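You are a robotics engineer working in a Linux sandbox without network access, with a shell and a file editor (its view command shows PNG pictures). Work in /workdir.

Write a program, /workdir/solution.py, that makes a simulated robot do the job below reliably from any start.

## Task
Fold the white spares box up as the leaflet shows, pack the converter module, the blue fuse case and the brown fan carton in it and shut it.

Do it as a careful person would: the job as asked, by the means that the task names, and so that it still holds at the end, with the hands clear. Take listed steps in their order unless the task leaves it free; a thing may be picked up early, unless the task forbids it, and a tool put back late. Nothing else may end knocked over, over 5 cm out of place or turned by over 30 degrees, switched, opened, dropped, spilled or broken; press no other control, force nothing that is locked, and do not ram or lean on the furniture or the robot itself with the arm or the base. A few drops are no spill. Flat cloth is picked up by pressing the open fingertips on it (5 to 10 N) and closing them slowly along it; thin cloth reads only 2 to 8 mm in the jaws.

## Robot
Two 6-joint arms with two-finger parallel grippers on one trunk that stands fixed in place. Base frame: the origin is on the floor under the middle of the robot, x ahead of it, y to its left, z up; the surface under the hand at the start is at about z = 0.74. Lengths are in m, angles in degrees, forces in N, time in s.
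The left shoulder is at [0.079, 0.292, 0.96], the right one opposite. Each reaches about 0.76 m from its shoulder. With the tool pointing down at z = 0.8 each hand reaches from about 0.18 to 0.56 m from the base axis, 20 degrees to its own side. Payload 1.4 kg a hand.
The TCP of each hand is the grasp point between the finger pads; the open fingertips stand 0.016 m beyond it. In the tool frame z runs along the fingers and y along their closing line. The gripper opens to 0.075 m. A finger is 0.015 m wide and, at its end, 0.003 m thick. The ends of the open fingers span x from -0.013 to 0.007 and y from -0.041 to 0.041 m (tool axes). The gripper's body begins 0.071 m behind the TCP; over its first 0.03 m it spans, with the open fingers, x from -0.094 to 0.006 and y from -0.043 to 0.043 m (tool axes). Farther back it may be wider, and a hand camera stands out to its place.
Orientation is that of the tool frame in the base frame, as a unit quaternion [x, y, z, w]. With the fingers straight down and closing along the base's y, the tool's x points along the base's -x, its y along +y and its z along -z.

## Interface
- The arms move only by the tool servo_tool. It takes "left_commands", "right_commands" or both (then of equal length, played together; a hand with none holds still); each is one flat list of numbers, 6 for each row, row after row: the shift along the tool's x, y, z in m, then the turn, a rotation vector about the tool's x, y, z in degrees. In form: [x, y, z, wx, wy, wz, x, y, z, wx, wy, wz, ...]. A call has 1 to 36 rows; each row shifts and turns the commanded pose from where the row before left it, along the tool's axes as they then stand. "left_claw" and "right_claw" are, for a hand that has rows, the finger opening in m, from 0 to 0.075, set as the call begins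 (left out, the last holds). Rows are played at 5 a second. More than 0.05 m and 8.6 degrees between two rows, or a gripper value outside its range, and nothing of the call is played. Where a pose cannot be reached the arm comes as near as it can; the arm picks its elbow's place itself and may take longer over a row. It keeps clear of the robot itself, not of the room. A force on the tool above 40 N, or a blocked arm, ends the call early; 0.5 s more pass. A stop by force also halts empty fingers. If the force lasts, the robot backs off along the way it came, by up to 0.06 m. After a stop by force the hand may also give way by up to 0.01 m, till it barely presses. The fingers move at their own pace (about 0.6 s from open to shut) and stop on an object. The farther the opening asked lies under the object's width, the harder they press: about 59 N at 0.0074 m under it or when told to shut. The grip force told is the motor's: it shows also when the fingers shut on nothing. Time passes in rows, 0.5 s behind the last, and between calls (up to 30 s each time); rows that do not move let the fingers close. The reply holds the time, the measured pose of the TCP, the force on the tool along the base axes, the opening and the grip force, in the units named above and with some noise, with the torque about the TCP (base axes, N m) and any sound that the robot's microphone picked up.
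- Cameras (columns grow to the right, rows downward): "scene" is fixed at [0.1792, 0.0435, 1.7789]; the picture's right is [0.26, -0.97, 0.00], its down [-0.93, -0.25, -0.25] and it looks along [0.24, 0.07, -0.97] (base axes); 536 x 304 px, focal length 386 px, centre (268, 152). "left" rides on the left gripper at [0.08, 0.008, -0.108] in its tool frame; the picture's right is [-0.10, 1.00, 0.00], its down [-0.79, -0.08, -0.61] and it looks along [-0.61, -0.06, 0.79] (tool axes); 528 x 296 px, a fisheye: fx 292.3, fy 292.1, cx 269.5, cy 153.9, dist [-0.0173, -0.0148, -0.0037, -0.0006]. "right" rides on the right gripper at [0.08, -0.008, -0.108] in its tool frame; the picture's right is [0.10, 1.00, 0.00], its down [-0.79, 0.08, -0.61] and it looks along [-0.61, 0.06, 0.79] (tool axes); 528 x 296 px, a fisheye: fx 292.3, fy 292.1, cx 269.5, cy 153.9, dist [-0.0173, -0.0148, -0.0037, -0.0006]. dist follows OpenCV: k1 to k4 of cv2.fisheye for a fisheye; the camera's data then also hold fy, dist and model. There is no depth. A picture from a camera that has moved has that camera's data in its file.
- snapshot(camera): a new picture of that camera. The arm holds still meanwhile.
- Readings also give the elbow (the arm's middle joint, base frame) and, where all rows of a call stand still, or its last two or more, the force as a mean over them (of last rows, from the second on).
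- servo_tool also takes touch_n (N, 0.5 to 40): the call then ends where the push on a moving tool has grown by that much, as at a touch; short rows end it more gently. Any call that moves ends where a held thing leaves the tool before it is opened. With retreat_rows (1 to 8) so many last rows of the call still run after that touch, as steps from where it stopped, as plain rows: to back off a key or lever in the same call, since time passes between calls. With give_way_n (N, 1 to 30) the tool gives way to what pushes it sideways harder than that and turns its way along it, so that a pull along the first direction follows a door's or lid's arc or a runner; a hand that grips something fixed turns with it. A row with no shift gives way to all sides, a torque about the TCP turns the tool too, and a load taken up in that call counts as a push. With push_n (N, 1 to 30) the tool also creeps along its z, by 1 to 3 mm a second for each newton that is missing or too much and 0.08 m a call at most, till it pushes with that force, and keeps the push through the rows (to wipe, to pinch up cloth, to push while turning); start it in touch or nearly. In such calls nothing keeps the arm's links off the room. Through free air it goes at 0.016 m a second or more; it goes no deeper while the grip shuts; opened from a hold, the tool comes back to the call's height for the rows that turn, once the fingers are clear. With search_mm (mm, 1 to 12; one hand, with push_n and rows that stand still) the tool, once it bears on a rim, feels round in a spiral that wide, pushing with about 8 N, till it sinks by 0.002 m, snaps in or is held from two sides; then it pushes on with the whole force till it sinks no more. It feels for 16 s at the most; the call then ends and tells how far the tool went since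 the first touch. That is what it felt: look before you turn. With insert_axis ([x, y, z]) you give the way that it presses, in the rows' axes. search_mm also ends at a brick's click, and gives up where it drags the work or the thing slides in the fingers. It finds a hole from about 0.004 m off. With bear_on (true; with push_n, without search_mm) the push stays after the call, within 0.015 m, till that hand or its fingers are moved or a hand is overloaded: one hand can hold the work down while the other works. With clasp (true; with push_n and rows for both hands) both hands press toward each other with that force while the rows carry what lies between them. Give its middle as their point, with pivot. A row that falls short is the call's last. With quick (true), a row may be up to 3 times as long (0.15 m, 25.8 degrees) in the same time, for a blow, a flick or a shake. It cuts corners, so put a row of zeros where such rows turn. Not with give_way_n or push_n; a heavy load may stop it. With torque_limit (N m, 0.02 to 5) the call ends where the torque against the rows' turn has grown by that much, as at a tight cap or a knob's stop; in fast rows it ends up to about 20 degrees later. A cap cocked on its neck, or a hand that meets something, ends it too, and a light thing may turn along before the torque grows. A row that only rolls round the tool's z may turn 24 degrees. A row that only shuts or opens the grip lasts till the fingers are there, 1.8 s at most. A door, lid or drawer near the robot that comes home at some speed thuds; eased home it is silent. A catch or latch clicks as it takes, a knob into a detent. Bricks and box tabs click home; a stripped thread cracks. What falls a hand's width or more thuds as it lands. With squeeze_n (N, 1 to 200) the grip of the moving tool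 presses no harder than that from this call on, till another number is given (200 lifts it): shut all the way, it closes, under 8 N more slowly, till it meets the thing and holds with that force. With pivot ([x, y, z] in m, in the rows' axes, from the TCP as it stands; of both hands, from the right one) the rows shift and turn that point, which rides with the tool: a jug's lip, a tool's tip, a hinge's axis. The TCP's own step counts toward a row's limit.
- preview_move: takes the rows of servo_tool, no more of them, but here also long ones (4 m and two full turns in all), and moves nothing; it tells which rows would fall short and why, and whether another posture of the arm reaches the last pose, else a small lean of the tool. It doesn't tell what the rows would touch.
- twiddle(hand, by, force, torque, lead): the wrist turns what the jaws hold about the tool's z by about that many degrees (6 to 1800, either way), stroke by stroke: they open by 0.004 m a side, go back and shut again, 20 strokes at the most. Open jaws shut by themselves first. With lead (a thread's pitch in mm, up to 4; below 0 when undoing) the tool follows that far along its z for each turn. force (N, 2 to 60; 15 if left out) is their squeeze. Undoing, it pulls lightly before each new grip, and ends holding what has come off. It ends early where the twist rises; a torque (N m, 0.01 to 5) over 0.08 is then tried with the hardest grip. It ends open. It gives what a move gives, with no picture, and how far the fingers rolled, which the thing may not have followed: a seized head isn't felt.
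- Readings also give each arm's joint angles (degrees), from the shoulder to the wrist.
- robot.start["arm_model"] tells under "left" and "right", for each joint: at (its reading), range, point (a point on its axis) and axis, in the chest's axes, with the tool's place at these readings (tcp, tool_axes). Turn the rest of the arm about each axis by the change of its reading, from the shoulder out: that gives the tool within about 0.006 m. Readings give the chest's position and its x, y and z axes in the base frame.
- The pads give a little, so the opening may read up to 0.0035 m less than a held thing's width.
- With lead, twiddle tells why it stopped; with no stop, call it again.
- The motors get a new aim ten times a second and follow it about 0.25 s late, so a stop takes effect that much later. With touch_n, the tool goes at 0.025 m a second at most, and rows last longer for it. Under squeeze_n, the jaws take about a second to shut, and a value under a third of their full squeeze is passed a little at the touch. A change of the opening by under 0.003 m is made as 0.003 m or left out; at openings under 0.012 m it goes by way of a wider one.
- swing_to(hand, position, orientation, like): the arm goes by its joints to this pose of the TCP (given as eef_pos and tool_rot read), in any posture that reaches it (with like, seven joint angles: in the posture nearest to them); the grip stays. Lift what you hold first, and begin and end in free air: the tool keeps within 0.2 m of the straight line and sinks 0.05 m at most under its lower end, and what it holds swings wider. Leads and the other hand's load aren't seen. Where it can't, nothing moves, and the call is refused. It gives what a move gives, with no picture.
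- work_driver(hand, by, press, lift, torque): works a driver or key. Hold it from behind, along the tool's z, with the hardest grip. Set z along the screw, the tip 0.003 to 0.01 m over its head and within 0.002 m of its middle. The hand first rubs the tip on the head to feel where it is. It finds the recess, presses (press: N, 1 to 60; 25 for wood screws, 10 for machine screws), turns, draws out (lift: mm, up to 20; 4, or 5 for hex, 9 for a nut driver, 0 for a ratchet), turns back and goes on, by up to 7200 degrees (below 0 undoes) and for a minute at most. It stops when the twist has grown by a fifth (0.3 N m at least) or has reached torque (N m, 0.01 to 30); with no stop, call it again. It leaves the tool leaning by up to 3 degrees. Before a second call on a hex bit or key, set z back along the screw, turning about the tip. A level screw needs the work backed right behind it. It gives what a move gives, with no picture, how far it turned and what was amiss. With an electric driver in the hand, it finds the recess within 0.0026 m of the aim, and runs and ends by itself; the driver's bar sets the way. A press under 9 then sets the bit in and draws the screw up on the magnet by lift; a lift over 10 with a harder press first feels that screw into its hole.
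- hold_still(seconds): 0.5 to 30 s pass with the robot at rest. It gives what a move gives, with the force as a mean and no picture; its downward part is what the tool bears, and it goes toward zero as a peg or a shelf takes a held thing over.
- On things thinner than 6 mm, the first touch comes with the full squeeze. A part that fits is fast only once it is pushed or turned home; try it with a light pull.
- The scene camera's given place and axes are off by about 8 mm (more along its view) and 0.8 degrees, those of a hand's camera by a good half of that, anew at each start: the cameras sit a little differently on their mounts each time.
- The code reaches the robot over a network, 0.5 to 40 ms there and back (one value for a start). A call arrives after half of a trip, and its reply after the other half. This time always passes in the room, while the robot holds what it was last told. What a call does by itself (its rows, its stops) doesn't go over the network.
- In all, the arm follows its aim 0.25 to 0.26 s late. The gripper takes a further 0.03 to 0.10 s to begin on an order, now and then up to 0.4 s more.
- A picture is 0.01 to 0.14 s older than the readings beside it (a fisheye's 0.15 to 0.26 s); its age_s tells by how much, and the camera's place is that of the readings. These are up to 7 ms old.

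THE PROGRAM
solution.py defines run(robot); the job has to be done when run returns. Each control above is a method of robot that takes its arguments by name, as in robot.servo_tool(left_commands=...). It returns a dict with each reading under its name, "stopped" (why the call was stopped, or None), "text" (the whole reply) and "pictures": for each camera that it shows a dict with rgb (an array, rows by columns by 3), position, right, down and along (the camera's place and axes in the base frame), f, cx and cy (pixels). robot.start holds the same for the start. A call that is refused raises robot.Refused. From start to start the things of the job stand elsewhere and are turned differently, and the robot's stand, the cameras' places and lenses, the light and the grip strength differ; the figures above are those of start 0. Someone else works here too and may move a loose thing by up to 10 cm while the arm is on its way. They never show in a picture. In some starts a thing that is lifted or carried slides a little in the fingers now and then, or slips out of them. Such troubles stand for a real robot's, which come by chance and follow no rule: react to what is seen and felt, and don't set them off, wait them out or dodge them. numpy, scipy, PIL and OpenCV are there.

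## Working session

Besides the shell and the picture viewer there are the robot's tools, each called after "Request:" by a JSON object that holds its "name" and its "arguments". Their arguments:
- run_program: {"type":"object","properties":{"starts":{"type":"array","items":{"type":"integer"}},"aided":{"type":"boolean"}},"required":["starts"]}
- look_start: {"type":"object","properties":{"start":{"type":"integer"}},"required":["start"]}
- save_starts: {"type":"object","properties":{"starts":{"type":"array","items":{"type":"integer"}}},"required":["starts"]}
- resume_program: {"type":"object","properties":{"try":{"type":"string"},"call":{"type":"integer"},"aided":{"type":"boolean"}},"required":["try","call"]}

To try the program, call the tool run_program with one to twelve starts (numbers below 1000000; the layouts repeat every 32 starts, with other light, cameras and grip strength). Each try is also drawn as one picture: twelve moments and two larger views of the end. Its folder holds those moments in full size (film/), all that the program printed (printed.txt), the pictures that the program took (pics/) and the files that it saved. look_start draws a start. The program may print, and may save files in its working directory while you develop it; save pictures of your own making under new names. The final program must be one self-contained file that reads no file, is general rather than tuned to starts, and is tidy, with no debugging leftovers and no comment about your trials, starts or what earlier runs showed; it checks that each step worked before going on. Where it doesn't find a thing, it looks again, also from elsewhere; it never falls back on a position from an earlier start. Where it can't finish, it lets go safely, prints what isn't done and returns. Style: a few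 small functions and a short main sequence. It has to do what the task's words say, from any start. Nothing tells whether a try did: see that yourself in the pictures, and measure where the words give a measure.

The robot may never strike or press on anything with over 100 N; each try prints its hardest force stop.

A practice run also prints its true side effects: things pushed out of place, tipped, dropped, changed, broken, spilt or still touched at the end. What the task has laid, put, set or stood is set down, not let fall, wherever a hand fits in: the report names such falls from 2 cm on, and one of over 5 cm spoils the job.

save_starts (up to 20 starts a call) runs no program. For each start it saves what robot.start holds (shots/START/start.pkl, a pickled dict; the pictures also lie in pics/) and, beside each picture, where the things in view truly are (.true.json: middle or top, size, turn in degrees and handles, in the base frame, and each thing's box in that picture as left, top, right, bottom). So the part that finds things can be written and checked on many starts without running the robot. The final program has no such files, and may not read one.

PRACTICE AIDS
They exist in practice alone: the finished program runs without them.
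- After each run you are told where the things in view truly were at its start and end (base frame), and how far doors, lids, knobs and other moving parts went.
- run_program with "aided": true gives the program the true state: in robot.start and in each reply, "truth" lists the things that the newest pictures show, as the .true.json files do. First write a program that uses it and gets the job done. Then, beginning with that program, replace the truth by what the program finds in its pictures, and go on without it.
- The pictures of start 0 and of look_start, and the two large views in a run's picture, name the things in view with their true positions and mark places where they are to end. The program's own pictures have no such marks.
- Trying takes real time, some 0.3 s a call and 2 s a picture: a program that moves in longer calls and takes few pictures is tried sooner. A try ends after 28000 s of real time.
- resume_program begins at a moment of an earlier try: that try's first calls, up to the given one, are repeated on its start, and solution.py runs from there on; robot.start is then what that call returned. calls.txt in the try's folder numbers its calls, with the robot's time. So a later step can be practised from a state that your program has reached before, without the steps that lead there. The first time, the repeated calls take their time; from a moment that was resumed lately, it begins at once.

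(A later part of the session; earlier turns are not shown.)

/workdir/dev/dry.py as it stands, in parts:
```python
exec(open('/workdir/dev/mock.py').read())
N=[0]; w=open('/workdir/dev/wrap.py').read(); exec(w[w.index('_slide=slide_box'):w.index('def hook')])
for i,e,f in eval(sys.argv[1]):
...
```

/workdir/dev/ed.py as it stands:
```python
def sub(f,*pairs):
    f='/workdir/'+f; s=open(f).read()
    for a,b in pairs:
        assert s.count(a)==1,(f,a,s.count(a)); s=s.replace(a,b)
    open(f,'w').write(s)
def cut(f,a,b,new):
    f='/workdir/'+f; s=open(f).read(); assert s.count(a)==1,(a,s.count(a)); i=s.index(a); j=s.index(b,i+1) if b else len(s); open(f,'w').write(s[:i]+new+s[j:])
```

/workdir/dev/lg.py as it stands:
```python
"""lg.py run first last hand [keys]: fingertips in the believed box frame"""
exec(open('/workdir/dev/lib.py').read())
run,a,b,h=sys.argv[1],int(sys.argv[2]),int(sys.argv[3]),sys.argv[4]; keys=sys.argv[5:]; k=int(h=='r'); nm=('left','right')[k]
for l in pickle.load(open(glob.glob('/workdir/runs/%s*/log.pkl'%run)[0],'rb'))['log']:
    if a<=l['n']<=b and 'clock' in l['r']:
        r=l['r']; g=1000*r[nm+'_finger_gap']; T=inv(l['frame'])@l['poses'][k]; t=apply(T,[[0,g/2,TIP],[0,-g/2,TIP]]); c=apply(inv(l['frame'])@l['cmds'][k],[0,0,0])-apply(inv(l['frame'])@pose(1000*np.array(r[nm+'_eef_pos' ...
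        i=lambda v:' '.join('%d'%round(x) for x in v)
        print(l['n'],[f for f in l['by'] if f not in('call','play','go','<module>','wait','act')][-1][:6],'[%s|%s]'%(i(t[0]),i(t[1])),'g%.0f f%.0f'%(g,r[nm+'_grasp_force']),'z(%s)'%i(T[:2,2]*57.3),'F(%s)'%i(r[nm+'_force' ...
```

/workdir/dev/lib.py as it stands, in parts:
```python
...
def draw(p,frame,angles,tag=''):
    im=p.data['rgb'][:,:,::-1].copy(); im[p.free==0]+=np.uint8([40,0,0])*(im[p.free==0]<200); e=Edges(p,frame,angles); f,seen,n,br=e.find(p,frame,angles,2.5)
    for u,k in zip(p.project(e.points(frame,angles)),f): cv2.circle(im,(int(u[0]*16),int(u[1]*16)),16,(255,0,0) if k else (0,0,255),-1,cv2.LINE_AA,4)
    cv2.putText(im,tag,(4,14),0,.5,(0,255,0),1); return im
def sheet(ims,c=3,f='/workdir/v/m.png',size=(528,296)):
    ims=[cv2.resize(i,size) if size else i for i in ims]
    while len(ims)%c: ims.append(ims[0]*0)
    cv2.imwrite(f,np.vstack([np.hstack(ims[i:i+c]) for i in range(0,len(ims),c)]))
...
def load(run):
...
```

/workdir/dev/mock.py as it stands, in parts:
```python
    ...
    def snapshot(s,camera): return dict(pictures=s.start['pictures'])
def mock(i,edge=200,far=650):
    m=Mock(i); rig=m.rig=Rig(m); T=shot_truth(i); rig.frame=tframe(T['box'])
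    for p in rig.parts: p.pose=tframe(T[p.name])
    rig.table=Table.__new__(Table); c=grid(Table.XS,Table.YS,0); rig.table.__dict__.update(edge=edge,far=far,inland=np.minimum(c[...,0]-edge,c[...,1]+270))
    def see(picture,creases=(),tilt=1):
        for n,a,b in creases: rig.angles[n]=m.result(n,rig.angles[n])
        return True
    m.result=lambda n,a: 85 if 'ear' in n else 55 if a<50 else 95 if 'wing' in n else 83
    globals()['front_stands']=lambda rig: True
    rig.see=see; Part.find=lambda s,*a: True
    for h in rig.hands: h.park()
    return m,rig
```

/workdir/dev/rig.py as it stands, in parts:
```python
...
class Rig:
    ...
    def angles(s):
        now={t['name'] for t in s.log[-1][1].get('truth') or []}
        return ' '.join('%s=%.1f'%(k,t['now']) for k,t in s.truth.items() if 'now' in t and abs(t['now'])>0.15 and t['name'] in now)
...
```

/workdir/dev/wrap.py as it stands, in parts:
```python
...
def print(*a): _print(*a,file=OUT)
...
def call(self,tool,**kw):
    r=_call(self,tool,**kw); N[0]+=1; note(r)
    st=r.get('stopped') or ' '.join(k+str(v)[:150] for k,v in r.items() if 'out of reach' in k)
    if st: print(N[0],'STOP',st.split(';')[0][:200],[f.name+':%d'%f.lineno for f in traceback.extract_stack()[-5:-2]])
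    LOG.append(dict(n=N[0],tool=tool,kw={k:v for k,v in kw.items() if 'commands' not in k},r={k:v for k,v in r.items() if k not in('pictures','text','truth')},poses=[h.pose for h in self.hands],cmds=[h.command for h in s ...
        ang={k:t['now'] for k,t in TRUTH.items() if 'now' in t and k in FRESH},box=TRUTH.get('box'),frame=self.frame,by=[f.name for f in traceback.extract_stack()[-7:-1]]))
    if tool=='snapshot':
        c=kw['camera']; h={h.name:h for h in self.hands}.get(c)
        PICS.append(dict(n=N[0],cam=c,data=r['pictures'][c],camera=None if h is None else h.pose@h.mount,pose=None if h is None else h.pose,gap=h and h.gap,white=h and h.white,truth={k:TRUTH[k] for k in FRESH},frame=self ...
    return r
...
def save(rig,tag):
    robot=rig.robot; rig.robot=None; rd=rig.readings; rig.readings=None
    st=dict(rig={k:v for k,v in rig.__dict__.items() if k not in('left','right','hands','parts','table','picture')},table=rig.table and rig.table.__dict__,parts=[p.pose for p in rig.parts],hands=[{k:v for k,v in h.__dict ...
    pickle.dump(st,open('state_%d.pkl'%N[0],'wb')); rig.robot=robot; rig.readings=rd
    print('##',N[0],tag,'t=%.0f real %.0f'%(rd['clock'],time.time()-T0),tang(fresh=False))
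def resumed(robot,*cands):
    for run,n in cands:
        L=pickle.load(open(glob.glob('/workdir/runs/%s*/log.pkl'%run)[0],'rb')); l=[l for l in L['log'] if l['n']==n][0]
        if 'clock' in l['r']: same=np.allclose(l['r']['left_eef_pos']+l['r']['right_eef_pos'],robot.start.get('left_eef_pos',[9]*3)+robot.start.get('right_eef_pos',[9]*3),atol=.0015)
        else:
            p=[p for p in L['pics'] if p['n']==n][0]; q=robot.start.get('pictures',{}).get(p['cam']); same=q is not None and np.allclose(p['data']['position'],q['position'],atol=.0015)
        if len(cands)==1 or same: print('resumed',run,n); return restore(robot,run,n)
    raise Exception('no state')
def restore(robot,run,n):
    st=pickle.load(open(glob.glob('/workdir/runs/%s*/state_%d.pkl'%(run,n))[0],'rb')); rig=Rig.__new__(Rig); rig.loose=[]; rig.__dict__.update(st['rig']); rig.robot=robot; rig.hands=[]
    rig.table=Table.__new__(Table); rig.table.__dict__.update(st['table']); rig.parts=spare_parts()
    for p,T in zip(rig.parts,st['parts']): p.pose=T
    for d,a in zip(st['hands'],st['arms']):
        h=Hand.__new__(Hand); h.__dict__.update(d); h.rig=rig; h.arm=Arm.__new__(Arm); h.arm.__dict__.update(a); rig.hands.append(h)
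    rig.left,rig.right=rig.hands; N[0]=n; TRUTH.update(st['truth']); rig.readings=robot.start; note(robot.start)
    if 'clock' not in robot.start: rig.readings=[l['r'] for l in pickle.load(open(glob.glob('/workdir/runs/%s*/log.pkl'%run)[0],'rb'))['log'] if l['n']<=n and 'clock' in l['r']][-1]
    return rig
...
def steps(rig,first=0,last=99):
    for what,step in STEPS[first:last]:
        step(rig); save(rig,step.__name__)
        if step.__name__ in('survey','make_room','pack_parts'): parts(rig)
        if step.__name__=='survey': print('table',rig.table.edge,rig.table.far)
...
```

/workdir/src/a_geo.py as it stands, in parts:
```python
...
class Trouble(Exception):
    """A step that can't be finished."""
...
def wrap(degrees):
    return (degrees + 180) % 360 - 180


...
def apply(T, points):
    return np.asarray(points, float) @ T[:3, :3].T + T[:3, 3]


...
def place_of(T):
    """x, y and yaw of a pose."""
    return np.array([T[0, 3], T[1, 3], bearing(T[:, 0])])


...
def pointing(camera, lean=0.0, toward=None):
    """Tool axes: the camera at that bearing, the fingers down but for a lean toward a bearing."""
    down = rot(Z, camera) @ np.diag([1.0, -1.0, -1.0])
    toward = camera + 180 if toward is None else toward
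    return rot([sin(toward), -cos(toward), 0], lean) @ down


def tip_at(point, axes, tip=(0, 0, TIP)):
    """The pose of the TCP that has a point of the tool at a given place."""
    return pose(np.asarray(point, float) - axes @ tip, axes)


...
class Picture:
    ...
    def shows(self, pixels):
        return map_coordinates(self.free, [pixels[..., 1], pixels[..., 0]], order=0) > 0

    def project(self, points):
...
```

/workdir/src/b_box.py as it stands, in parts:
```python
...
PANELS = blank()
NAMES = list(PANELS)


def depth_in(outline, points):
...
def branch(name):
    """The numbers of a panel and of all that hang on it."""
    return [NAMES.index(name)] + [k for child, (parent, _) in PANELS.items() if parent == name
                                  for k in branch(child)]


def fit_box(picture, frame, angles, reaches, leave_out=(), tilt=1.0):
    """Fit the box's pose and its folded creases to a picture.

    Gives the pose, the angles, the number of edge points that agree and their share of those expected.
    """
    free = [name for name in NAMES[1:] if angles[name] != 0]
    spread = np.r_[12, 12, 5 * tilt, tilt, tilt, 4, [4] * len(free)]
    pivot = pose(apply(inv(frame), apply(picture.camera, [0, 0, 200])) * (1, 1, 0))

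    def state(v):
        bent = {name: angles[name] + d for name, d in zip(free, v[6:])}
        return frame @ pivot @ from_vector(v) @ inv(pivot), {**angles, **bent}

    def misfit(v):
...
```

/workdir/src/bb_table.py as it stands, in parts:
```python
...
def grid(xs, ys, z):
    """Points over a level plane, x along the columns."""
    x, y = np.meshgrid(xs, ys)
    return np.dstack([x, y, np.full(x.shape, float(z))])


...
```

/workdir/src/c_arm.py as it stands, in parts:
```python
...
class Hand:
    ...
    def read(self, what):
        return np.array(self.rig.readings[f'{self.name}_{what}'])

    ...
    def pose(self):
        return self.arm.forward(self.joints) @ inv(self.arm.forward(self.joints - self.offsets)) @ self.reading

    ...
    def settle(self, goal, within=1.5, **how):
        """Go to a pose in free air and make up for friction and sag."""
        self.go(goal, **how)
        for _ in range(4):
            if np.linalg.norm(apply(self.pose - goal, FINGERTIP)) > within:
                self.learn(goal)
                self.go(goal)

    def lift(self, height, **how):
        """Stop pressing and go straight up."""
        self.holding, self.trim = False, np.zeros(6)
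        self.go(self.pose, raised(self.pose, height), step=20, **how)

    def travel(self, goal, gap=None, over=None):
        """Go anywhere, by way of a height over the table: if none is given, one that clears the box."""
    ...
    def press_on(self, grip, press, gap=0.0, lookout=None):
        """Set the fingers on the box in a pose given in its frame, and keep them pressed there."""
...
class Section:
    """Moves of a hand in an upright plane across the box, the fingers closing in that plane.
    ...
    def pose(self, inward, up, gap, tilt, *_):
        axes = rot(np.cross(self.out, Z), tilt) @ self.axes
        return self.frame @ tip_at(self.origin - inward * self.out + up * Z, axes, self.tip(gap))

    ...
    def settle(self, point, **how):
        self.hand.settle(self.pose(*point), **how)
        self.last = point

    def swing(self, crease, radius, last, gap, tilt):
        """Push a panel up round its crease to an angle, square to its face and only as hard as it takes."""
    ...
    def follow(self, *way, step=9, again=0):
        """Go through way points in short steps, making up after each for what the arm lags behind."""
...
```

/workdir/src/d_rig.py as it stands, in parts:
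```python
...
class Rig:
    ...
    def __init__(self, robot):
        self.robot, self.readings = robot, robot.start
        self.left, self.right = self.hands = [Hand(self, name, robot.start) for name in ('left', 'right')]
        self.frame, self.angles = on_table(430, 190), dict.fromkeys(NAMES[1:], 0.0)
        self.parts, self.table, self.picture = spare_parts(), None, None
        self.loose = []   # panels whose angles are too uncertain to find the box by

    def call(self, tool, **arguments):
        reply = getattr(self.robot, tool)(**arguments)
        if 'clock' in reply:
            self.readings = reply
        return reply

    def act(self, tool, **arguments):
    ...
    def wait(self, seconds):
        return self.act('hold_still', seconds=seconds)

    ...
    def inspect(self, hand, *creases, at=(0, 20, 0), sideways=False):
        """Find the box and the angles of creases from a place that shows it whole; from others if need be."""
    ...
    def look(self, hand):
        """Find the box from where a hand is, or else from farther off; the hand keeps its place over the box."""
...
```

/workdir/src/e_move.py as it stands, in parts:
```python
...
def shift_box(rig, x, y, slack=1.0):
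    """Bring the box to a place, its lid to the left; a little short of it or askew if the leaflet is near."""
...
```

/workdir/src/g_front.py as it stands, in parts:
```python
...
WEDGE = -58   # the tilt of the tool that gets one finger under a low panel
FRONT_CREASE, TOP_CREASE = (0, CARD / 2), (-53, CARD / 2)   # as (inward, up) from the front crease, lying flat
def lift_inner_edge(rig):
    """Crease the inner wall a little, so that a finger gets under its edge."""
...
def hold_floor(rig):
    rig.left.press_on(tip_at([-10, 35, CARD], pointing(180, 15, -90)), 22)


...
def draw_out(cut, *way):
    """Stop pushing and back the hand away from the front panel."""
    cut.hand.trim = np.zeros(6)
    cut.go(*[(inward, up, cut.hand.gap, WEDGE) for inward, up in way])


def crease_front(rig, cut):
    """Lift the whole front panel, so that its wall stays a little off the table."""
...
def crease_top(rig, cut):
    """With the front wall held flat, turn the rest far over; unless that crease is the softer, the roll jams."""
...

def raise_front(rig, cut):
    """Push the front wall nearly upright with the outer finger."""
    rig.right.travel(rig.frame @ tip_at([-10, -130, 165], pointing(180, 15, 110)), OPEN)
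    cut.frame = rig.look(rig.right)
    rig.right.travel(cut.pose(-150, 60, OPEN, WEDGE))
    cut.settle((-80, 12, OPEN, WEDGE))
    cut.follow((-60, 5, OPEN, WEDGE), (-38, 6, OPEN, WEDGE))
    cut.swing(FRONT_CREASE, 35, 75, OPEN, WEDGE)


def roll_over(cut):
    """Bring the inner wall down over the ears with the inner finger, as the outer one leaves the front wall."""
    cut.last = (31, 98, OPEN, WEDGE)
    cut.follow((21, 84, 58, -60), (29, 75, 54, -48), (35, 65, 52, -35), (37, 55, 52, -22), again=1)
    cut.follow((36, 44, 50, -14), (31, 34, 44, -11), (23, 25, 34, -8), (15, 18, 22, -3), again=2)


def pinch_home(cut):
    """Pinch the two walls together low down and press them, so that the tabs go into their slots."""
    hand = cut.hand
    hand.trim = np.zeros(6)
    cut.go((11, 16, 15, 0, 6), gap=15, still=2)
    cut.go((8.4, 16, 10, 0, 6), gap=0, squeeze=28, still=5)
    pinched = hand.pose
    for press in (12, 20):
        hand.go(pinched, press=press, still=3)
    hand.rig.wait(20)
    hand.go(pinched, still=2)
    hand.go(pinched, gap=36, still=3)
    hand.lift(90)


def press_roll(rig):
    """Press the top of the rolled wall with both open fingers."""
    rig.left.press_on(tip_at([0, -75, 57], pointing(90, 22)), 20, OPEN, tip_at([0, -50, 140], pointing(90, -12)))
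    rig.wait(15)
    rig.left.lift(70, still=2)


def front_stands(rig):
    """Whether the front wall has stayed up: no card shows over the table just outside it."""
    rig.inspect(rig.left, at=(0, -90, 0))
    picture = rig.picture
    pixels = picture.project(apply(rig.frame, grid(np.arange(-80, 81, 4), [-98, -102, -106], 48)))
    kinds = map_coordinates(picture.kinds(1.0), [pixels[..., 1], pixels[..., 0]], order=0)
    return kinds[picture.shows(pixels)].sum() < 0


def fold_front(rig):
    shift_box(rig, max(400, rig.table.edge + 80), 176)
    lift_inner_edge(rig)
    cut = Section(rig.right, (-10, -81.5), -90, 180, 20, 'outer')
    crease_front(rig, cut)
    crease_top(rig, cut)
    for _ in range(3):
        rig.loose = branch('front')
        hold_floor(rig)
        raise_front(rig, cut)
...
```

Request:
{"name": "resume_program", "arguments": {"try": "086_start18", "call": 596, "aided": true}}

```text
start 18: the program ran to its end; ended at 1408 s after 89 calls; force stops 0; side effects: none; picture: runs/088_start18/film.png
truly, at the start (base frame, m): white spares box middle [0.455, 0.14, 0.741], turned -30.0 degrees; converter module middle [0.678, 0.03, 0.749], turned -93.0 degrees; white spares box inside top [0.456, 0.141, 0.743], turned -30.0 degrees; blue fuse case middle [0.359, -0.141, 0.749], turned -110.0 degrees; brown fan carton middle [0.497, -0.165, 0.749], turned 82.0 degrees; white spares box inner wall middle [0.371, -0.005, 0.741], turned to -0.0 degrees (shut 90.0, open 0.0); white spares box left front ear middle [0.291, 0.111, 0.741], turned to -0.0 degrees (shut 90.0, open 0.0); white spares box left side middle [0.344, 0.204, 0.741], turned to 0.0 degrees (shut 90.0, open 0.0); white spares box wall top middle [0.386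, 0.02, 0.741], turned to -0.0 degrees (shut 90.0, open 0.0); white spares box front wall middle [0.401, 0.046, 0.741], turned to -0.0 degrees (shut 90.0, open 0.0); white spares box left back ear middle [0.398, 0.297, 0.741], turned to 0.0 degrees (shut 90.0, open 0.0); white spares box right front ear middle [0.512, -0.017, 0.741], turned to -0.0 degrees (shut 90.0, open 0.0); white spares box back wall middle [0.509, 0.234, 0.741], turned to -0.0 degrees (shut 90.0, open 0.0); white spares box left lid wing middle [0.461, 0.384, 0.741], turned to 0.0 degrees (shut 90.0, open 0.0); white spares box right side middle [0.566, 0.076, 0.741], turned to 0.0 degrees (shut 90.0, open 0.0); white spares box lid middle [0.561, 0.323, 0.741], turned to 0.0 degrees (shut 90.0, open 0.0)
truly, at the end (base frame, m): white spares box middle [0.414, 0.213, 0.741], turned -5.0 degrees; converter module middle [0.586, -0.241, 0.749], turned -92.0 degrees; white spares box inside top [0.414, 0.215, 0.743], turned -5.0 degrees; blue fuse case middle [0.359, -0.141, 0.749], turned -110.0 degrees; brown fan carton middle [0.497, -0.165, 0.749], turned 82.0 degrees; white spares box left front ear middle [0.329, 0.139, 0.772], turned to 82.3 degrees (shut 90.0, open 0.0); white spares box left side middle [0.309, 0.223, 0.768], turned to 80.9 degrees (shut 90.0, open 0.0); white spares box inner wall middle [0.403, 0.097, 0.802], turned to 32.8 degrees (shut 90.0, open 0.0); white spares box wall top middle [0.402, 0.088, 0.775], turned to 46.1 degrees (shut 90.0, open 0.0); white spares box front wall middle [0.404, 0.11, 0.756], turned to 34.0 degrees (shut 90.0, open 0.0); white spares box left back ear middle [0.345, 0.302, 0.772], turned to 83.0 degrees (shut 90.0, open 0.0); white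 spares box right front ear middle [0.482, 0.125, 0.772], turned to 82.6 degrees (shut 90.0, open 0.0); white spares box right side middle [0.519, 0.203, 0.768], turned to 81.5 degrees (shut 90.0, open 0.0); white spares box back wall middle [0.424, 0.321, 0.741], turned to 0.0 degrees (shut 90.0, open 0.0); white spares box right back ear middle [0.498, 0.287, 0.772], turned to 83.5 degrees (shut 90.0, open 0.0); white spares box left lid wing middle [0.317, 0.438, 0.742], turned to 0.8 degrees (shut 90.0, open 0.0)
truly, parts that move: white spares box inner wall turns from 90 (shut) to 0 (open) degrees: -0 at the start, -0 to 79.3 on the way, 32.8 at the end; white spares box left front ear turns from 90 (shut) to 0 (open) degrees: -0 at the start, -0 to 92.2 on the way, 82.3 at the end; white spares box left side turns from 90 (shut) to 0 (open) degrees: 0 at the start, 0 to 83.1 on the way, 80.9 at the end; white spares box wall top turns from 90 (shut) to 0 (open) degrees: -0 at the start, -0 to 97.7 on the way, 46.1 at the end; white spares box front wall turns from 90 (shut) to 0 (open) degrees: -0 at the start, -0 to 73.1 on the way, 34 at the end; white spares box left back ear turns from 90 (shut) to 0 (open) degrees: 0 at the start, 0 to 83.4 on the way, 83 at the end; white spares box right front ear turns from 90 (shut) to 0 (open) degrees: -0 at the start, -0 to 93.1 on the way, 82.6 at the end; white spares box back wall turns from 90 (shut) to 0 (open) degrees: -0 at the start, -0.1 to 5.9 on the way, 0 at the end
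```

```bash
cd /workdir; cut -c1-200 runs/088*/out.txt;  python3 dev/lg.py 088 628 690 r fw wt iw efR sR| cut -c1-120| grep -v "travel\|press_\|lift" | awk 'NR%2==0'
```

```text
resumed 086_start18 596
## 635 raise_front t=1334 real 26 iw 6 wt 56 fw 73 efR 86 efL 86 ebL 83 sL 81 sR 81 ebR 84
639 STOP stopped in row 1 (right hand): the held thing left the tool ['follow:796', 'go:768', 'play:631']
642 STOP stopped in row 1 (right hand): the held thing left the tool ['follow:796', 'go:768', 'play:631']
644 STOP stopped in row 3 (right hand): the arm was blocked (hand on something outside) ['follow:796', 'go:768', 'play:631']
646 STOP stopped in row 3 (right hand): the arm was blocked ['follow:796', 'go:768', 'play:631']
647 STOP stopped in row 1 (right hand): the held thing left the tool ['play:631', 'act:830', 'play:631']
648 STOP stopped in row 3 (right hand): the held thing left the tool ['follow:796', 'go:768', 'play:631']
## 669 roll_over t=1364 real 53 iw 79 wt 35 fw 50 efR 90 efL 89 ebL 83 sL 82 sR 82 ebR 84
673 STOP stopped in row 3 (right hand): the held thing left the tool ['pinch_home:1385', 'go:636', 'play:631']
## 677 pinch_home t=1395 real 75 iw 33 wt 46 fw 34 efR 83 efL 82 ebL 83 sL 81 sR 82 ebR 84
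685 l see [(58, 0.35), (109, 0.81)] [402 218  -5] e[-12   4   0   0] fw 50/34 wt 60/46 iw 55/33
## 685 front_stands=False t=1408 real 82 iw 33 wt 46 fw 34 efR 83 efL 82 ebL 83 sL 81 sR 82 ebR 84
629 swing [-2 -64 92|-2 -104 29] g75 f0 z(20 46) F(-1 -5 -3) lag48 fw48 wt56 iw6 efR84 sR82 
631 swing [-2 -62 94|-2 -102 30] g75 f0 z(20 46) F(0 -5 -2) lag53 fw52 wt56 iw6 efR84 sR82 
633 swing [-3 -56 98|-2 -96 34] g75 f0 z(20 46) F(-1 -6 -4) lag46 fw65 wt56 iw6 efR84 sR82 
635 swing [-2 -52 98|-2 -92 35] g75 f0 z(20 45) F(-2 -6 0) lag37 fw73 wt56 iw6 efR86 sR81 
637 follow [-3 -67 77|-4 -99 26] g60 f12 z(20 45) F(-1 -8 2) lag44 fw45 wt87 iw12 efR84 sR81 
639 follow [-3 -70 65|-4 -102 21] g54 f40 z(20 43) F(0 0 0) lag67 fw35 wt98 iw17 efR86 sR82 STOP
641 follow [-3 -59 72|-4 -94 28] g56 f9 z(19 42) F(-1 -9 -4) lag56 fw47 wt54 iw5 efR84 sR82 
643 follow [-4 -64 58|-5 -100 21] g52 f45 z(20 38) F(2 1 -2) lag1 fw39 wt62 iw12 efR84 sR82 
645 follow [-4 -64 58|-5 -101 21] g52 f45 z(20 38) F(1 0 0) lag1 fw39 wt62 iw12 efR84 sR82 
647 follow [-5 -61 56|-6 -101 21] g53 f0 z(20 35) F(0 0 0) lag2 fw41 wt55 iw5 efR84 sR82 STOP
649 follow [-8 -34 79|-8 -78 45] g55 f28 z(19 33) F(2 -2 -2) lag41 fw48 wt63 iw10 efR84 sR82 
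651 follow [-7 -33 76|-7 -78 45] g55 f27 z(19 30) F(-3 -3 -1) lag21 fw50 wt65 iw10 efR84 sR82 
653 follow [-3 -34 66|-3 -84 43] g55 f25 z(20 22) F(-2 -3 0) lag11 fw51 wt73 iw10 efR84 sR82 
655 follow [-2 -40 58|-1 -91 40] g54 f32 z(20 18) F(-1 -1 0) lag12 fw48 wt79 iw13 efR84 sR82 
657 follow [0 -42 50|0 -95 37] g54 f32 z(20 13) F(0 1 1) lag13 fw48 wt84 iw14 efR84 sR82 
659 follow [-2 -48 42|-2 -100 30] g54 f53 z(20 12) F(0 0 0) lag11 fw48 wt84 iw19 efR84 sR82 
661 follow [-3 -49 35|-3 -102 26] g54 f52 z(20 10) F(2 3 -1) lag5 fw48 wt84 iw23 efR84 sR82 
663 follow [-3 -49 34|-3 -99 25] g50 f43 z(20 9) F(-3 -6 0) lag5 fw43 wt43 iw71 efR84 sR82 
665 follow [-3 -49 30|-3 -98 23] g49 f52 z(19 8) F(0 0 0) lag10 fw45 wt35 iw79 efR84 sR82 
667 follow [-4 -49 25|-4 -98 21] g49 f51 z(20 4) F(-2 -4 1) lag15 fw50 wt35 iw79 efR90 sR82 
669 follow [-3 -49 24|-3 -98 21] g49 f51 z(20 4) F(1 0 2) lag22 fw50 wt35 iw79 efR90 sR82 
671 pinch_ [-4 -48 22|-4 -97 21] g50 f29 z(19 2) F(-1 -2 5) lag36 fw52 wt37 iw78 efR93 sR83 
673 pinch_ [-4 -62 10|-4 -96 9] g33 f19 z(18 0) F(-4 -5 4) lag91 fw45 wt44 iw44 efR81 sR83 STOP
675 pinch_ [-4 -67 29|-4 -81 29] g14 f26 z(18 2) F(1 -2 4) lag8 fw58 wt30 iw16 efR83 sR82 
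680 realig [-76 -622 245|-120 -682 245] g75 f0 z(0 0) F(1 -1 1) lag1 fw34 wt46 iw33 efR83 sR82 
683 realig [-76 -622 245|-120 -682 245] g75 f0 z(0 0) F(1 0 1) lag1 fw34 wt46 iw33 efR83 sR82 
```

```bash
cd /workdir
python3 - <<'E'
exec(open('dev/ed.py').read())
cut('src/g_front.py','def raise_front','def pinch_home','''def raise_front(rig, cut):
    """Push the front wall upright with the outer finger; it springs back to stand at a slant."""
    rig.right.travel(rig.frame @ tip_at([-10, -130, 165], pointing(180, 15, 110)), OPEN)
    cut.frame = rig.look(rig.right)
    rig.right.travel(cut.pose(-150, 60, OPEN, WEDGE))
    cut.settle((-85, 12, OPEN, WEDGE))
    cut.follow((-62, 5, OPEN, WEDGE), (-45, 7, OPEN, WEDGE))
    cut.swing(FRONT_CREASE, 42, 85, OPEN, WEDGE)
    rig.wait(20)
    draw_out(cut, (-30, 48), (-90, 50))


def roll_over(cut):
    """Draw the inner wall over the ears and down with the inner finger; the outer one joins in at the end."""
    cut.settle((-38, 83, OPEN, -15))
    cut.follow((-12, 83, OPEN, -15), (10, 82, OPEN, -15), (25, 78, OPEN, -15), (29, 68, OPEN, -15),
               (31, 56, 66, -13), again=1)
    cut.follow((31, 44, 54, -12), (28, 34, 44, -10), (22, 25, 34, -8), (15, 18, 24, -3), again=2)


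''')
sub('src/d_rig.py',('''            self.readings = reply
''','''            self.readings = reply
        self.clicks += reply.get('heard', '').count('click')
'''),("        self.loose = []   #","        self.clicks = 0   # heard so far\n        self.loose = []   #"))
sub('dev/wrap.py',("rig.loose=[]; ","rig.loose=[]; rig.clicks=0; "),("    LOG.append(","    if r.get('heard'): print(N[0],'HEARD',r['heard'])\n    LOG.append("))
E
```

```text
(no output)
```

Request:
{"name": "resume_program", "arguments": {"try": "086_start18", "call": 596, "aided": true}}

```text
start 18: the program ran to its end; ended at 1462 s after 102 calls; force stops 0; side effects: none; picture: runs/089_start18/film.png
truly, at the start (base frame, m): white spares box middle [0.455, 0.14, 0.741], turned -30.0 degrees; converter module middle [0.678, 0.03, 0.749], turned -93.0 degrees; white spares box inside top [0.456, 0.141, 0.743], turned -30.0 degrees; blue fuse case middle [0.359, -0.141, 0.749], turned -110.0 degrees; brown fan carton middle [0.497, -0.165, 0.749], turned 82.0 degrees; white spares box inner wall middle [0.371, -0.005, 0.741], turned to -0.0 degrees (shut 90.0, open 0.0); white spares box left front ear middle [0.291, 0.111, 0.741], turned to -0.0 degrees (shut 90.0, open 0.0); white spares box left side middle [0.344, 0.204, 0.741], turned to 0.0 degrees (shut 90.0, open 0.0); white spares box wall top middle [0.386, 0.02, 0.741], turned to -0.0 degrees (shut 90.0, open 0.0); white spares box front wall middle [0.401, 0.046, 0.741], turned to -0.0 degrees (shut 90.0, open 0.0); white spares box left back ear middle [0.398, 0.297, 0.741], turned to 0.0 degrees (shut 90.0, open 0.0); white spares box right front ear middle [0.512, -0.017, 0.741], turned to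 -0.0 degrees (shut 90.0, open 0.0); white spares box back wall middle [0.509, 0.234, 0.741], turned to -0.0 degrees (shut 90.0, open 0.0); white spares box left lid wing middle [0.461, 0.384, 0.741], turned to 0.0 degrees (shut 90.0, open 0.0); white spares box right side middle [0.566, 0.076, 0.741], turned to 0.0 degrees (shut 90.0, open 0.0); white spares box lid middle [0.561, 0.323, 0.741], turned to 0.0 degrees (shut 90.0, open 0.0)
truly, at the end (base frame, m): white spares box middle [0.411, 0.179, 0.741], turned -4.0 degrees; converter module middle [0.586, -0.241, 0.749], turned -92.0 degrees; white spares box inside top [0.411, 0.181, 0.743], turned -4.0 degrees; blue fuse case middle [0.359, -0.141, 0.749], turned -110.0 degrees; brown fan carton middle [0.497, -0.165, 0.749], turned 82.0 degrees; white spares box left side middle [0.309, 0.187, 0.768], turned to 88.5 degrees (shut 90.0, open 0.0); white spares box wall top middle [0.405, 0.101, 0.795], turned to 75.8 degrees (shut 90.0, open 0.0); white spares box inner wall middle [0.405, 0.105, 0.77], turned to 103.2 degrees (shut 90.0, open 0.0); white spares box front wall middle [0.405, 0.098, 0.768], turned to 89.6 degrees (shut 90.0, open 0.0); white spares box left back ear middle [0.344, 0.266, 0.769], turned to 83.3 degrees (shut 90.0, open 0.0); white spares box back wall middle [0.419, 0.287, 0.742], turned to 0.1 degrees (shut 90.0, open 0.0); white spares box right side middle [0.513, 0.171, 0.768], turned to 88.5 degrees (shut 90.0, open 0.0); white spares box right back ear middle [0.49, 0.255, 0.769], turned to 83.8 degrees (shut 90.0, open 0.0); white spares box left lid wing middle [0.31, 0.402, 0.742], turned to 0.0 degrees (shut 90.0, open 0.0); white spares box lid middle [0.427,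 0.39, 0.742], turned to -0.1 degrees (shut 90.0, open 0.0); white spares box right lid wing middle [0.544, 0.384, 0.742], turned to 0.0 degrees (shut 90.0, open 0.0)
truly, parts that move: white spares box inner wall turns from 90 (shut) to 0 (open) degrees: -0 at the start, -0 to 106.7 on the way, 103.2 at the end; white spares box left front ear turns from 90 (shut) to 0 (open) degrees: -0 at the start, -0 to 108.8 on the way, 89.6 at the end; white spares box left side turns from 90 (shut) to 0 (open) degrees: 0 at the start, 0 to 91.6 on the way, 88.5 at the end; white spares box wall top turns from 90 (shut) to 0 (open) degrees: -0 at the start, -0 to 94.5 on the way, 75.8 at the end; white spares box front wall turns from 90 (shut) to 0 (open) degrees: -0 at the start, -0 to 89.8 on the way, 89.6 at the end; white spares box left back ear turns from 90 (shut) to 0 (open) degrees: 0 at the start, 0 to 83.4 on the way, 83.3 at the end; white spares box right front ear turns from 90 (shut) to 0 (open) degrees: -0 at the start, -0 to 107.4 on the way, 89.6 at the end; white spares box back wall turns from 90 (shut) to 0 (open) degrees: -0 at the start, -0.1 to 0.1 on the way, 0.1 at the end
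```

```bash
cd /workdir; cut -c1-200 runs/089*/out.txt;  python3 dev/lg.py 089 636 690 r fw wt iw efR sR| cut -c1-120| grep -v "travel\|press_\|lift\|reali" | awk 'NR%2==0'
```

```text
resumed 086_start18 596
## 639 raise_front t=1357 real 40 iw 6 wt 54 fw 50 efR 84 efL 84 ebL 83 sL 80 sR 81 ebR 84
## 673 roll_over t=1387 real 63 iw 67 wt 94 fw 89 efR 90 efL 90 ebL 83 sL 90 sR 90 ebR 84
## 681 pinch_home t=1419 real 87 iw 103 wt 76 fw 90 efR 90 efL 90 ebL 83 sL 88 sR 88 ebR 84
685 l MISS [(113, 0.62), (117, 0.64), (113, 0.62)] [398 185  -3] e[-14   5  -1   1] fw 50/90 wt 60/76 iw 55/103
## 687 front_stands=True t=1433 real 95 iw 103 wt 76 fw 90 efR 90 efL 90 ebL 83 sL 88 sR 88 ebR 84
## 696 press_roll t=1458 real 105 iw 103 wt 76 fw 90 efR 90 efL 90 ebL 83 sL 88 sR 88 ebR 84
## 698 front_stands=True t=1462 real 108 iw 103 wt 76 fw 90 efR 90 efL 90 ebL 83 sL 88 sR 88 ebR 84
637 swing [0 -46 108|-1 -85 44] g75 f0 z(20 46) F(2 -3 -1) lag26 fw87 wt54 iw6 efR92 sR81 
639 draw_o [-5 -133 111|-6 -173 48] g75 f0 z(20 46) F(1 3 -2) lag4 fw50 wt54 iw6 efR84 sR81 
641 settle [-4 -120 86|-4 -192 67] g75 f0 z(20 14) F(0 -1 -2) lag2 fw50 wt54 iw6 efR84 sR81 
643 follow [-3 -105 85|-3 -177 66] g75 f0 z(19 14) F(-3 -4 0) lag3 fw51 wt55 iw6 efR84 sR81 
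645 follow [-3 -95 86|-4 -167 67] g75 f0 z(20 14) F(0 -1 0) lag4 fw56 wt58 iw6 efR84 sR81 
647 follow [-3 -79 84|-4 -152 65] g75 f0 z(20 14) F(-4 -4 1) lag4 fw64 wt63 iw6 efR84 sR81 
649 follow [-4 -72 84|-4 -144 65] g75 f0 z(20 14) F(3 0 0) lag5 fw69 wt63 iw6 efR85 sR81 
651 follow [-4 -58 80|-3 -131 61] g75 f0 z(20 14) F(-2 -4 0) lag7 fw76 wt66 iw6 efR87 sR81 
653 follow [-4 -54 78|-4 -126 58] g75 f0 z(20 14) F(-3 -5 0) lag7 fw78 wt68 iw7 efR88 sR81 
655 follow [-3 -49 74|-3 -121 54] g75 f0 z(20 15) F(-2 -3 1) lag11 fw82 wt68 iw8 efR94 sR81 
657 follow [-3 -44 67|-3 -107 50] g66 f0 z(20 14) F(-1 -2 4) lag24 fw87 wt72 iw10 efR104 sR83 
659 follow [-2 -42 62|-2 -100 47] g60 f0 z(20 14) F(-2 -2 6) lag39 fw89 wt75 iw11 efR107 sR85 
661 follow [-2 -45 50|-2 -98 38] g54 f1 z(20 12) F(-2 0 7) lag48 fw86 wt90 iw13 efR102 sR91 
663 follow [-2 -46 50|-2 -94 39] g50 f2 z(20 12) F(0 0 8) lag60 fw86 wt91 iw14 efR101 sR91 
665 follow [-3 -47 47|-3 -90 39] g44 f1 z(20 11) F(-3 -1 13) lag78 fw85 wt90 iw16 efR100 sR91 
667 follow [-3 -49 45|-3 -89 37] g41 f12 z(20 10) F(-3 -1 16) lag94 fw85 wt88 iw21 efR99 sR92 
669 follow [-3 -54 42|-3 -89 37] g36 f9 z(20 9) F(-5 -1 16) lag94 fw86 wt78 iw40 efR92 sR90 
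671 follow [2 -63 10|1 -87 8] g24 f12 z(21 4) F(-2 3 8) lag78 fw89 wt94 iw66 efR90 sR90 
673 follow [2 -63 12|2 -87 10] g24 f12 z(21 3) F(3 10 3) lag76 fw89 wt94 iw67 efR90 sR90 
675 pinch_ [0 -65 13|0 -83 12] g18 f25 z(20 2) F(0 -2 2) lag30 fw89 wt79 iw89 efR90 sR88 
677 pinch_ [-1 -68 9|-1 -84 8] g16 f26 z(19 2) F(-1 -1 18) lag100 fw89 wt75 iw95 efR90 sR88 
679 pinch_ [2 -73 13|2 -82 12] g9 f26 z(20 1) F(-4 -5 1) lag4 fw90 wt74 iw107 efR90 sR88 
```

```bash
cd /workdir; python3 dev/lg.py 089 674 681 r fw wt iw | cut -c1-120; python3 dev/lg.py 089 689 697 l fw wt iw | cut -c1-120;  cat > /tmp/t.py <<'E'
exec(open('/workdir/dev/lib.py').read())
L=load('089'); ims=[]
for p in L['pics'][-3:]:
    f,a,c,s=p['fit']; print(p['n'],c,s,place_of(f),f[2,3],{k:round(a[k]) for k in('front','top','inner')})
    ims.append(draw(p['pic'],f,a,str(p['n'])))
sheet(ims)
E
python3 /tmp/t.py
```

```text
674 pinch_ [0 -65 13|0 -83 12] g18 f27 z(20 2) F(0 -4 1) lag30 fw89 wt80 iw88 
675 pinch_ [0 -65 13|0 -83 12] g18 f25 z(20 2) F(0 -2 2) lag30 fw89 wt79 iw89 
676 pinch_ [0 -67 11|0 -83 10] g16 f25 z(19 2) F(1 1 10) lag62 fw89 wt76 iw94 
677 pinch_ [-1 -68 9|-1 -84 8] g16 f26 z(19 2) F(-1 -1 18) lag100 fw89 wt75 iw95 
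678 pinch_ [-2 -73 8|-2 -82 8] g9 f26 z(19 1) F(0 0 18) lag99 fw90 wt74 iw107 
679 pinch_ [2 -73 13|2 -82 12] g9 f26 z(20 1) F(-4 -5 1) lag4 fw90 wt74 iw107 
680 pinch_ [3 -57 15|2 -93 14] g36 f0 z(20 2) F(-1 -1 0) lag3 fw90 wt75 iw104 
681 lift [4 -59 102|3 -95 100] g36 f0 z(20 1) F(-2 -1 -2) lag4 fw90 wt76 iw103 
690 press_ [37 -77 117|-38 -77 117] g75 f0 z(0 -21) F(2 -2 1) lag2 fw90 wt76 iw103 
691 settle [39 -78 72|-36 -78 71] g75 f0 z(0 -21) F(1 0 1) lag5 fw90 wt76 iw103 
692 settle [38 -75 68|-37 -75 68] g75 f0 z(0 -21) F(0 0 1) lag5 fw90 wt76 iw103 
693 press_ [31 -73 51|-44 -73 52] g75 f0 z(-1 -21) F(2 -1 1) lag6 fw90 wt76 iw103 
694 press_ [-6 -48 9|-79 -49 20] g75 f0 z(-8 -16) F(0 -1 1) lag5 fw90 wt76 iw103 
695 press_ [-6 -48 8|-80 -48 20] g75 f0 z(-9 -16) F(0 -1 0) lag4 fw90 wt76 iw103 
696 lift [-9 -47 75|-83 -48 88] g75 f0 z(-9 -15) F(0 0 0) lag3 fw90 wt76 iw103 
697 travel [-70 1 114|-105 -65 114] g75 f0 z(0 0) F(1 -1 0) lag1 fw90 wt76 iw103 
687 65 0.7142857142857143 [401.6 186.   -3.5] 735.2759871324787 {'front': 89, 'top': 89, 'inner': 89}
689 100 0.9090909090909091 [400.5 188.8  -3.7] 741.2597999453222 {'front': 85, 'top': 88, 'inner': 89}
698 200 0.7490636704119851 [405.1 185.1  -3.5] 736.4100316322274 {'front': 84, 'top': 87, 'inner': 89}
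```

View /workdir/v/m.png

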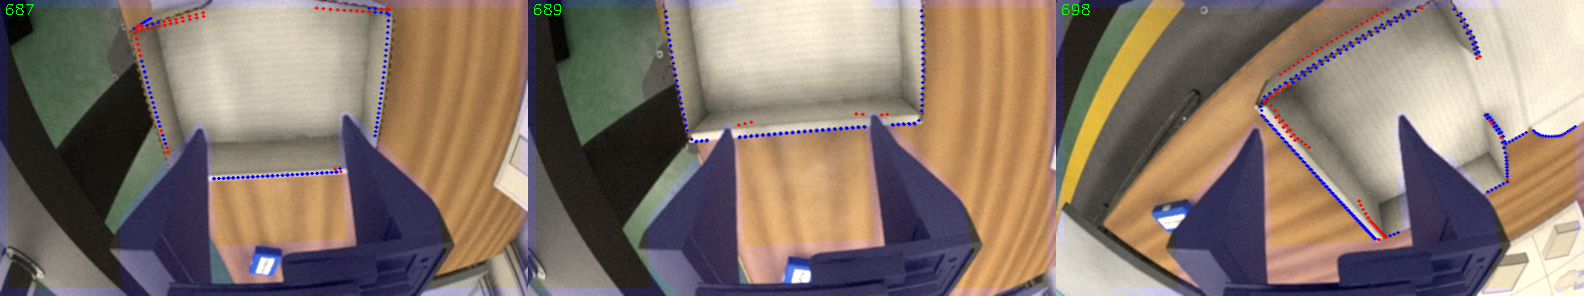

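```bash
cd /workdir; python3 - <<'E'
exec(open('dev/ed.py').read())
sub('src/b_box.py',("if angles[name] != 0]","if angles[name] not in (0, LOCKED)]"),
("NAMES = list(PANELS)\n","NAMES = list(PANELS)\nLOCKED = 89.5   # the angle of the creases that the front wall's tabs hold\n"))
cut('src/g_front.py','def pinch_home',None,'''def pinch_home(cut):
    """Pinch the two walls together low down, so that the tabs come over their slots."""
    hand = cut.hand
    hand.trim = np.zeros(6)
    cut.go((11, 16, 15, 0, 6), gap=15, still=2)
    cut.go((8.4, 16, 10, 0, 6), gap=0, squeeze=30, still=5)
    pinched = hand.pose
    for press in (12, 19, 19, 19):
        hand.go(pinched, press=press)
        hand.rig.wait(12)
        if press > 12 and hand.gap < 11:
            break
    hand.go(pinched, still=2)
    hand.go(pinched, gap=36, still=3)
    hand.lift(90)


def front_stands(rig):
    """Whether the front wall has stayed up: no card shows over the table just outside it."""
    before = dict(rig.angles, front=50.0, top=56.0, inner=30.0)
    rig.angles.update({name: LOCKED for name in NAMES if name.startswith(('front', 'top', 'inner', 'side'))})
    rig.inspect(rig.left, at=(0, -70, 0))
    pixels = rig.picture.project(apply(rig.frame, grid(np.arange(-80, 81, 4), [-98, -102, -106], 48)))
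    kinds = map_coordinates(rig.picture.kinds(1.0), [pixels[..., 1], pixels[..., 0]], order=0)
    if kinds[rig.picture.shows(pixels)].sum() < 0:
        rig.loose = branch('front ear+') + branch('front ear-')
        return True
    rig.angles, rig.loose = before, branch('front')
    return False


def press_roll(rig):
    """Press the top of the rolled wall with both open fingers; tells whether both tabs have clicked."""
    for y in (-77, -74.5, -79.5):
        if rig.clicks < 2 or y == -77:
            rig.left.press_on(tip_at([0, y, 57], pointing(90, 3)), 22, OPEN, tip_at([0, -55, 160], pointing(90, -12)))
            rig.wait(12)
            rig.left.lift(70, still=2)
    return rig.clicks >= 2


def fold_front(rig):
    shift_box(rig, max(400, rig.table.edge + 80), 176)
    lift_inner_edge(rig)
    cut = Section(rig.right, (-10, -81.5), -90, 180, 20, 'outer')
    crease_front(rig, cut)
    crease_top(rig, cut)
    roll_front(rig)


def roll_front(rig):
    standing, rig.loose = False, branch('front')
    for _ in range(4):
        hold_floor(rig)
        rig.right.travel(rig.frame @ tip_at([-10, -130, 165], pointing(180, 15, 110)), OPEN)
        rig.look(rig.right)
        outer, inner = (Section(rig.right, (-10, -81.5), -90, 180, 20, finger) for finger in ('outer', 'inner'))
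        if standing:
            inner.settle((26, 70, 46, 0), gap=46)
            inner.follow((26, 16, 46, 0), (15, 16, 24, 0))
        else:
            rig.clicks = 0
            raise_front(outer)
            roll_over(inner)
        pinch_home(inner)
        standing = front_stands(rig)
        if standing and press_roll(rig):
            break
    if not front_stands(rig):
        raise Trouble("the front wall's tabs don't catch")
''')
sub('src/g_front.py',('''def raise_front(rig, cut):''','''def raise_front(cut):'''),
('''    rig.right.travel(rig.frame @ tip_at([-10, -130, 165], pointing(180, 15, 110)), OPEN)
    cut.frame = rig.look(rig.right)
    rig.right.travel(cut.pose(-150''','''    cut.hand.travel(cut.pose(-150'''),("    rig.wait(20)\n    draw_out","    cut.hand.rig.wait(20)\n    draw_out"))
s=open('dev/mock.py').read(); print(s[s.index('def mock'):])
E
cat > solution.py <<'E'
exec(open('/workdir/dev/wrap.py').read())
def main(robot):
    CHEAT[0]=1; rig=resumed(robot,('086_start18',596)); roll_front(rig); save(rig,'front'); steps(rig,5)
E
```

```text
def mock(i,edge=200,far=650):
    m=Mock(i); rig=m.rig=Rig(m); T=shot_truth(i); rig.frame=tframe(T['box'])
    for p in rig.parts: p.pose=tframe(T[p.name])
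    rig.table=Table.__new__(Table); c=grid(Table.XS,Table.YS,0); rig.table.__dict__.update(edge=edge,far=far,inland=np.minimum(c[...,0]-edge,c[...,1]+270))
    def see(picture,creases=(),tilt=1):
        for n,a,b in creases: rig.angles[n]=m.result(n,rig.angles[n])
        return True
    m.result=lambda n,a: 85 if 'ear' in n else 55 if a<50 else 95 if 'wing' in n else 83
    globals()['front_stands']=lambda rig: True
    rig.see=see; Part.find=lambda s,*a: True
    for h in rig.hands: h.park()
    return m,rig
```

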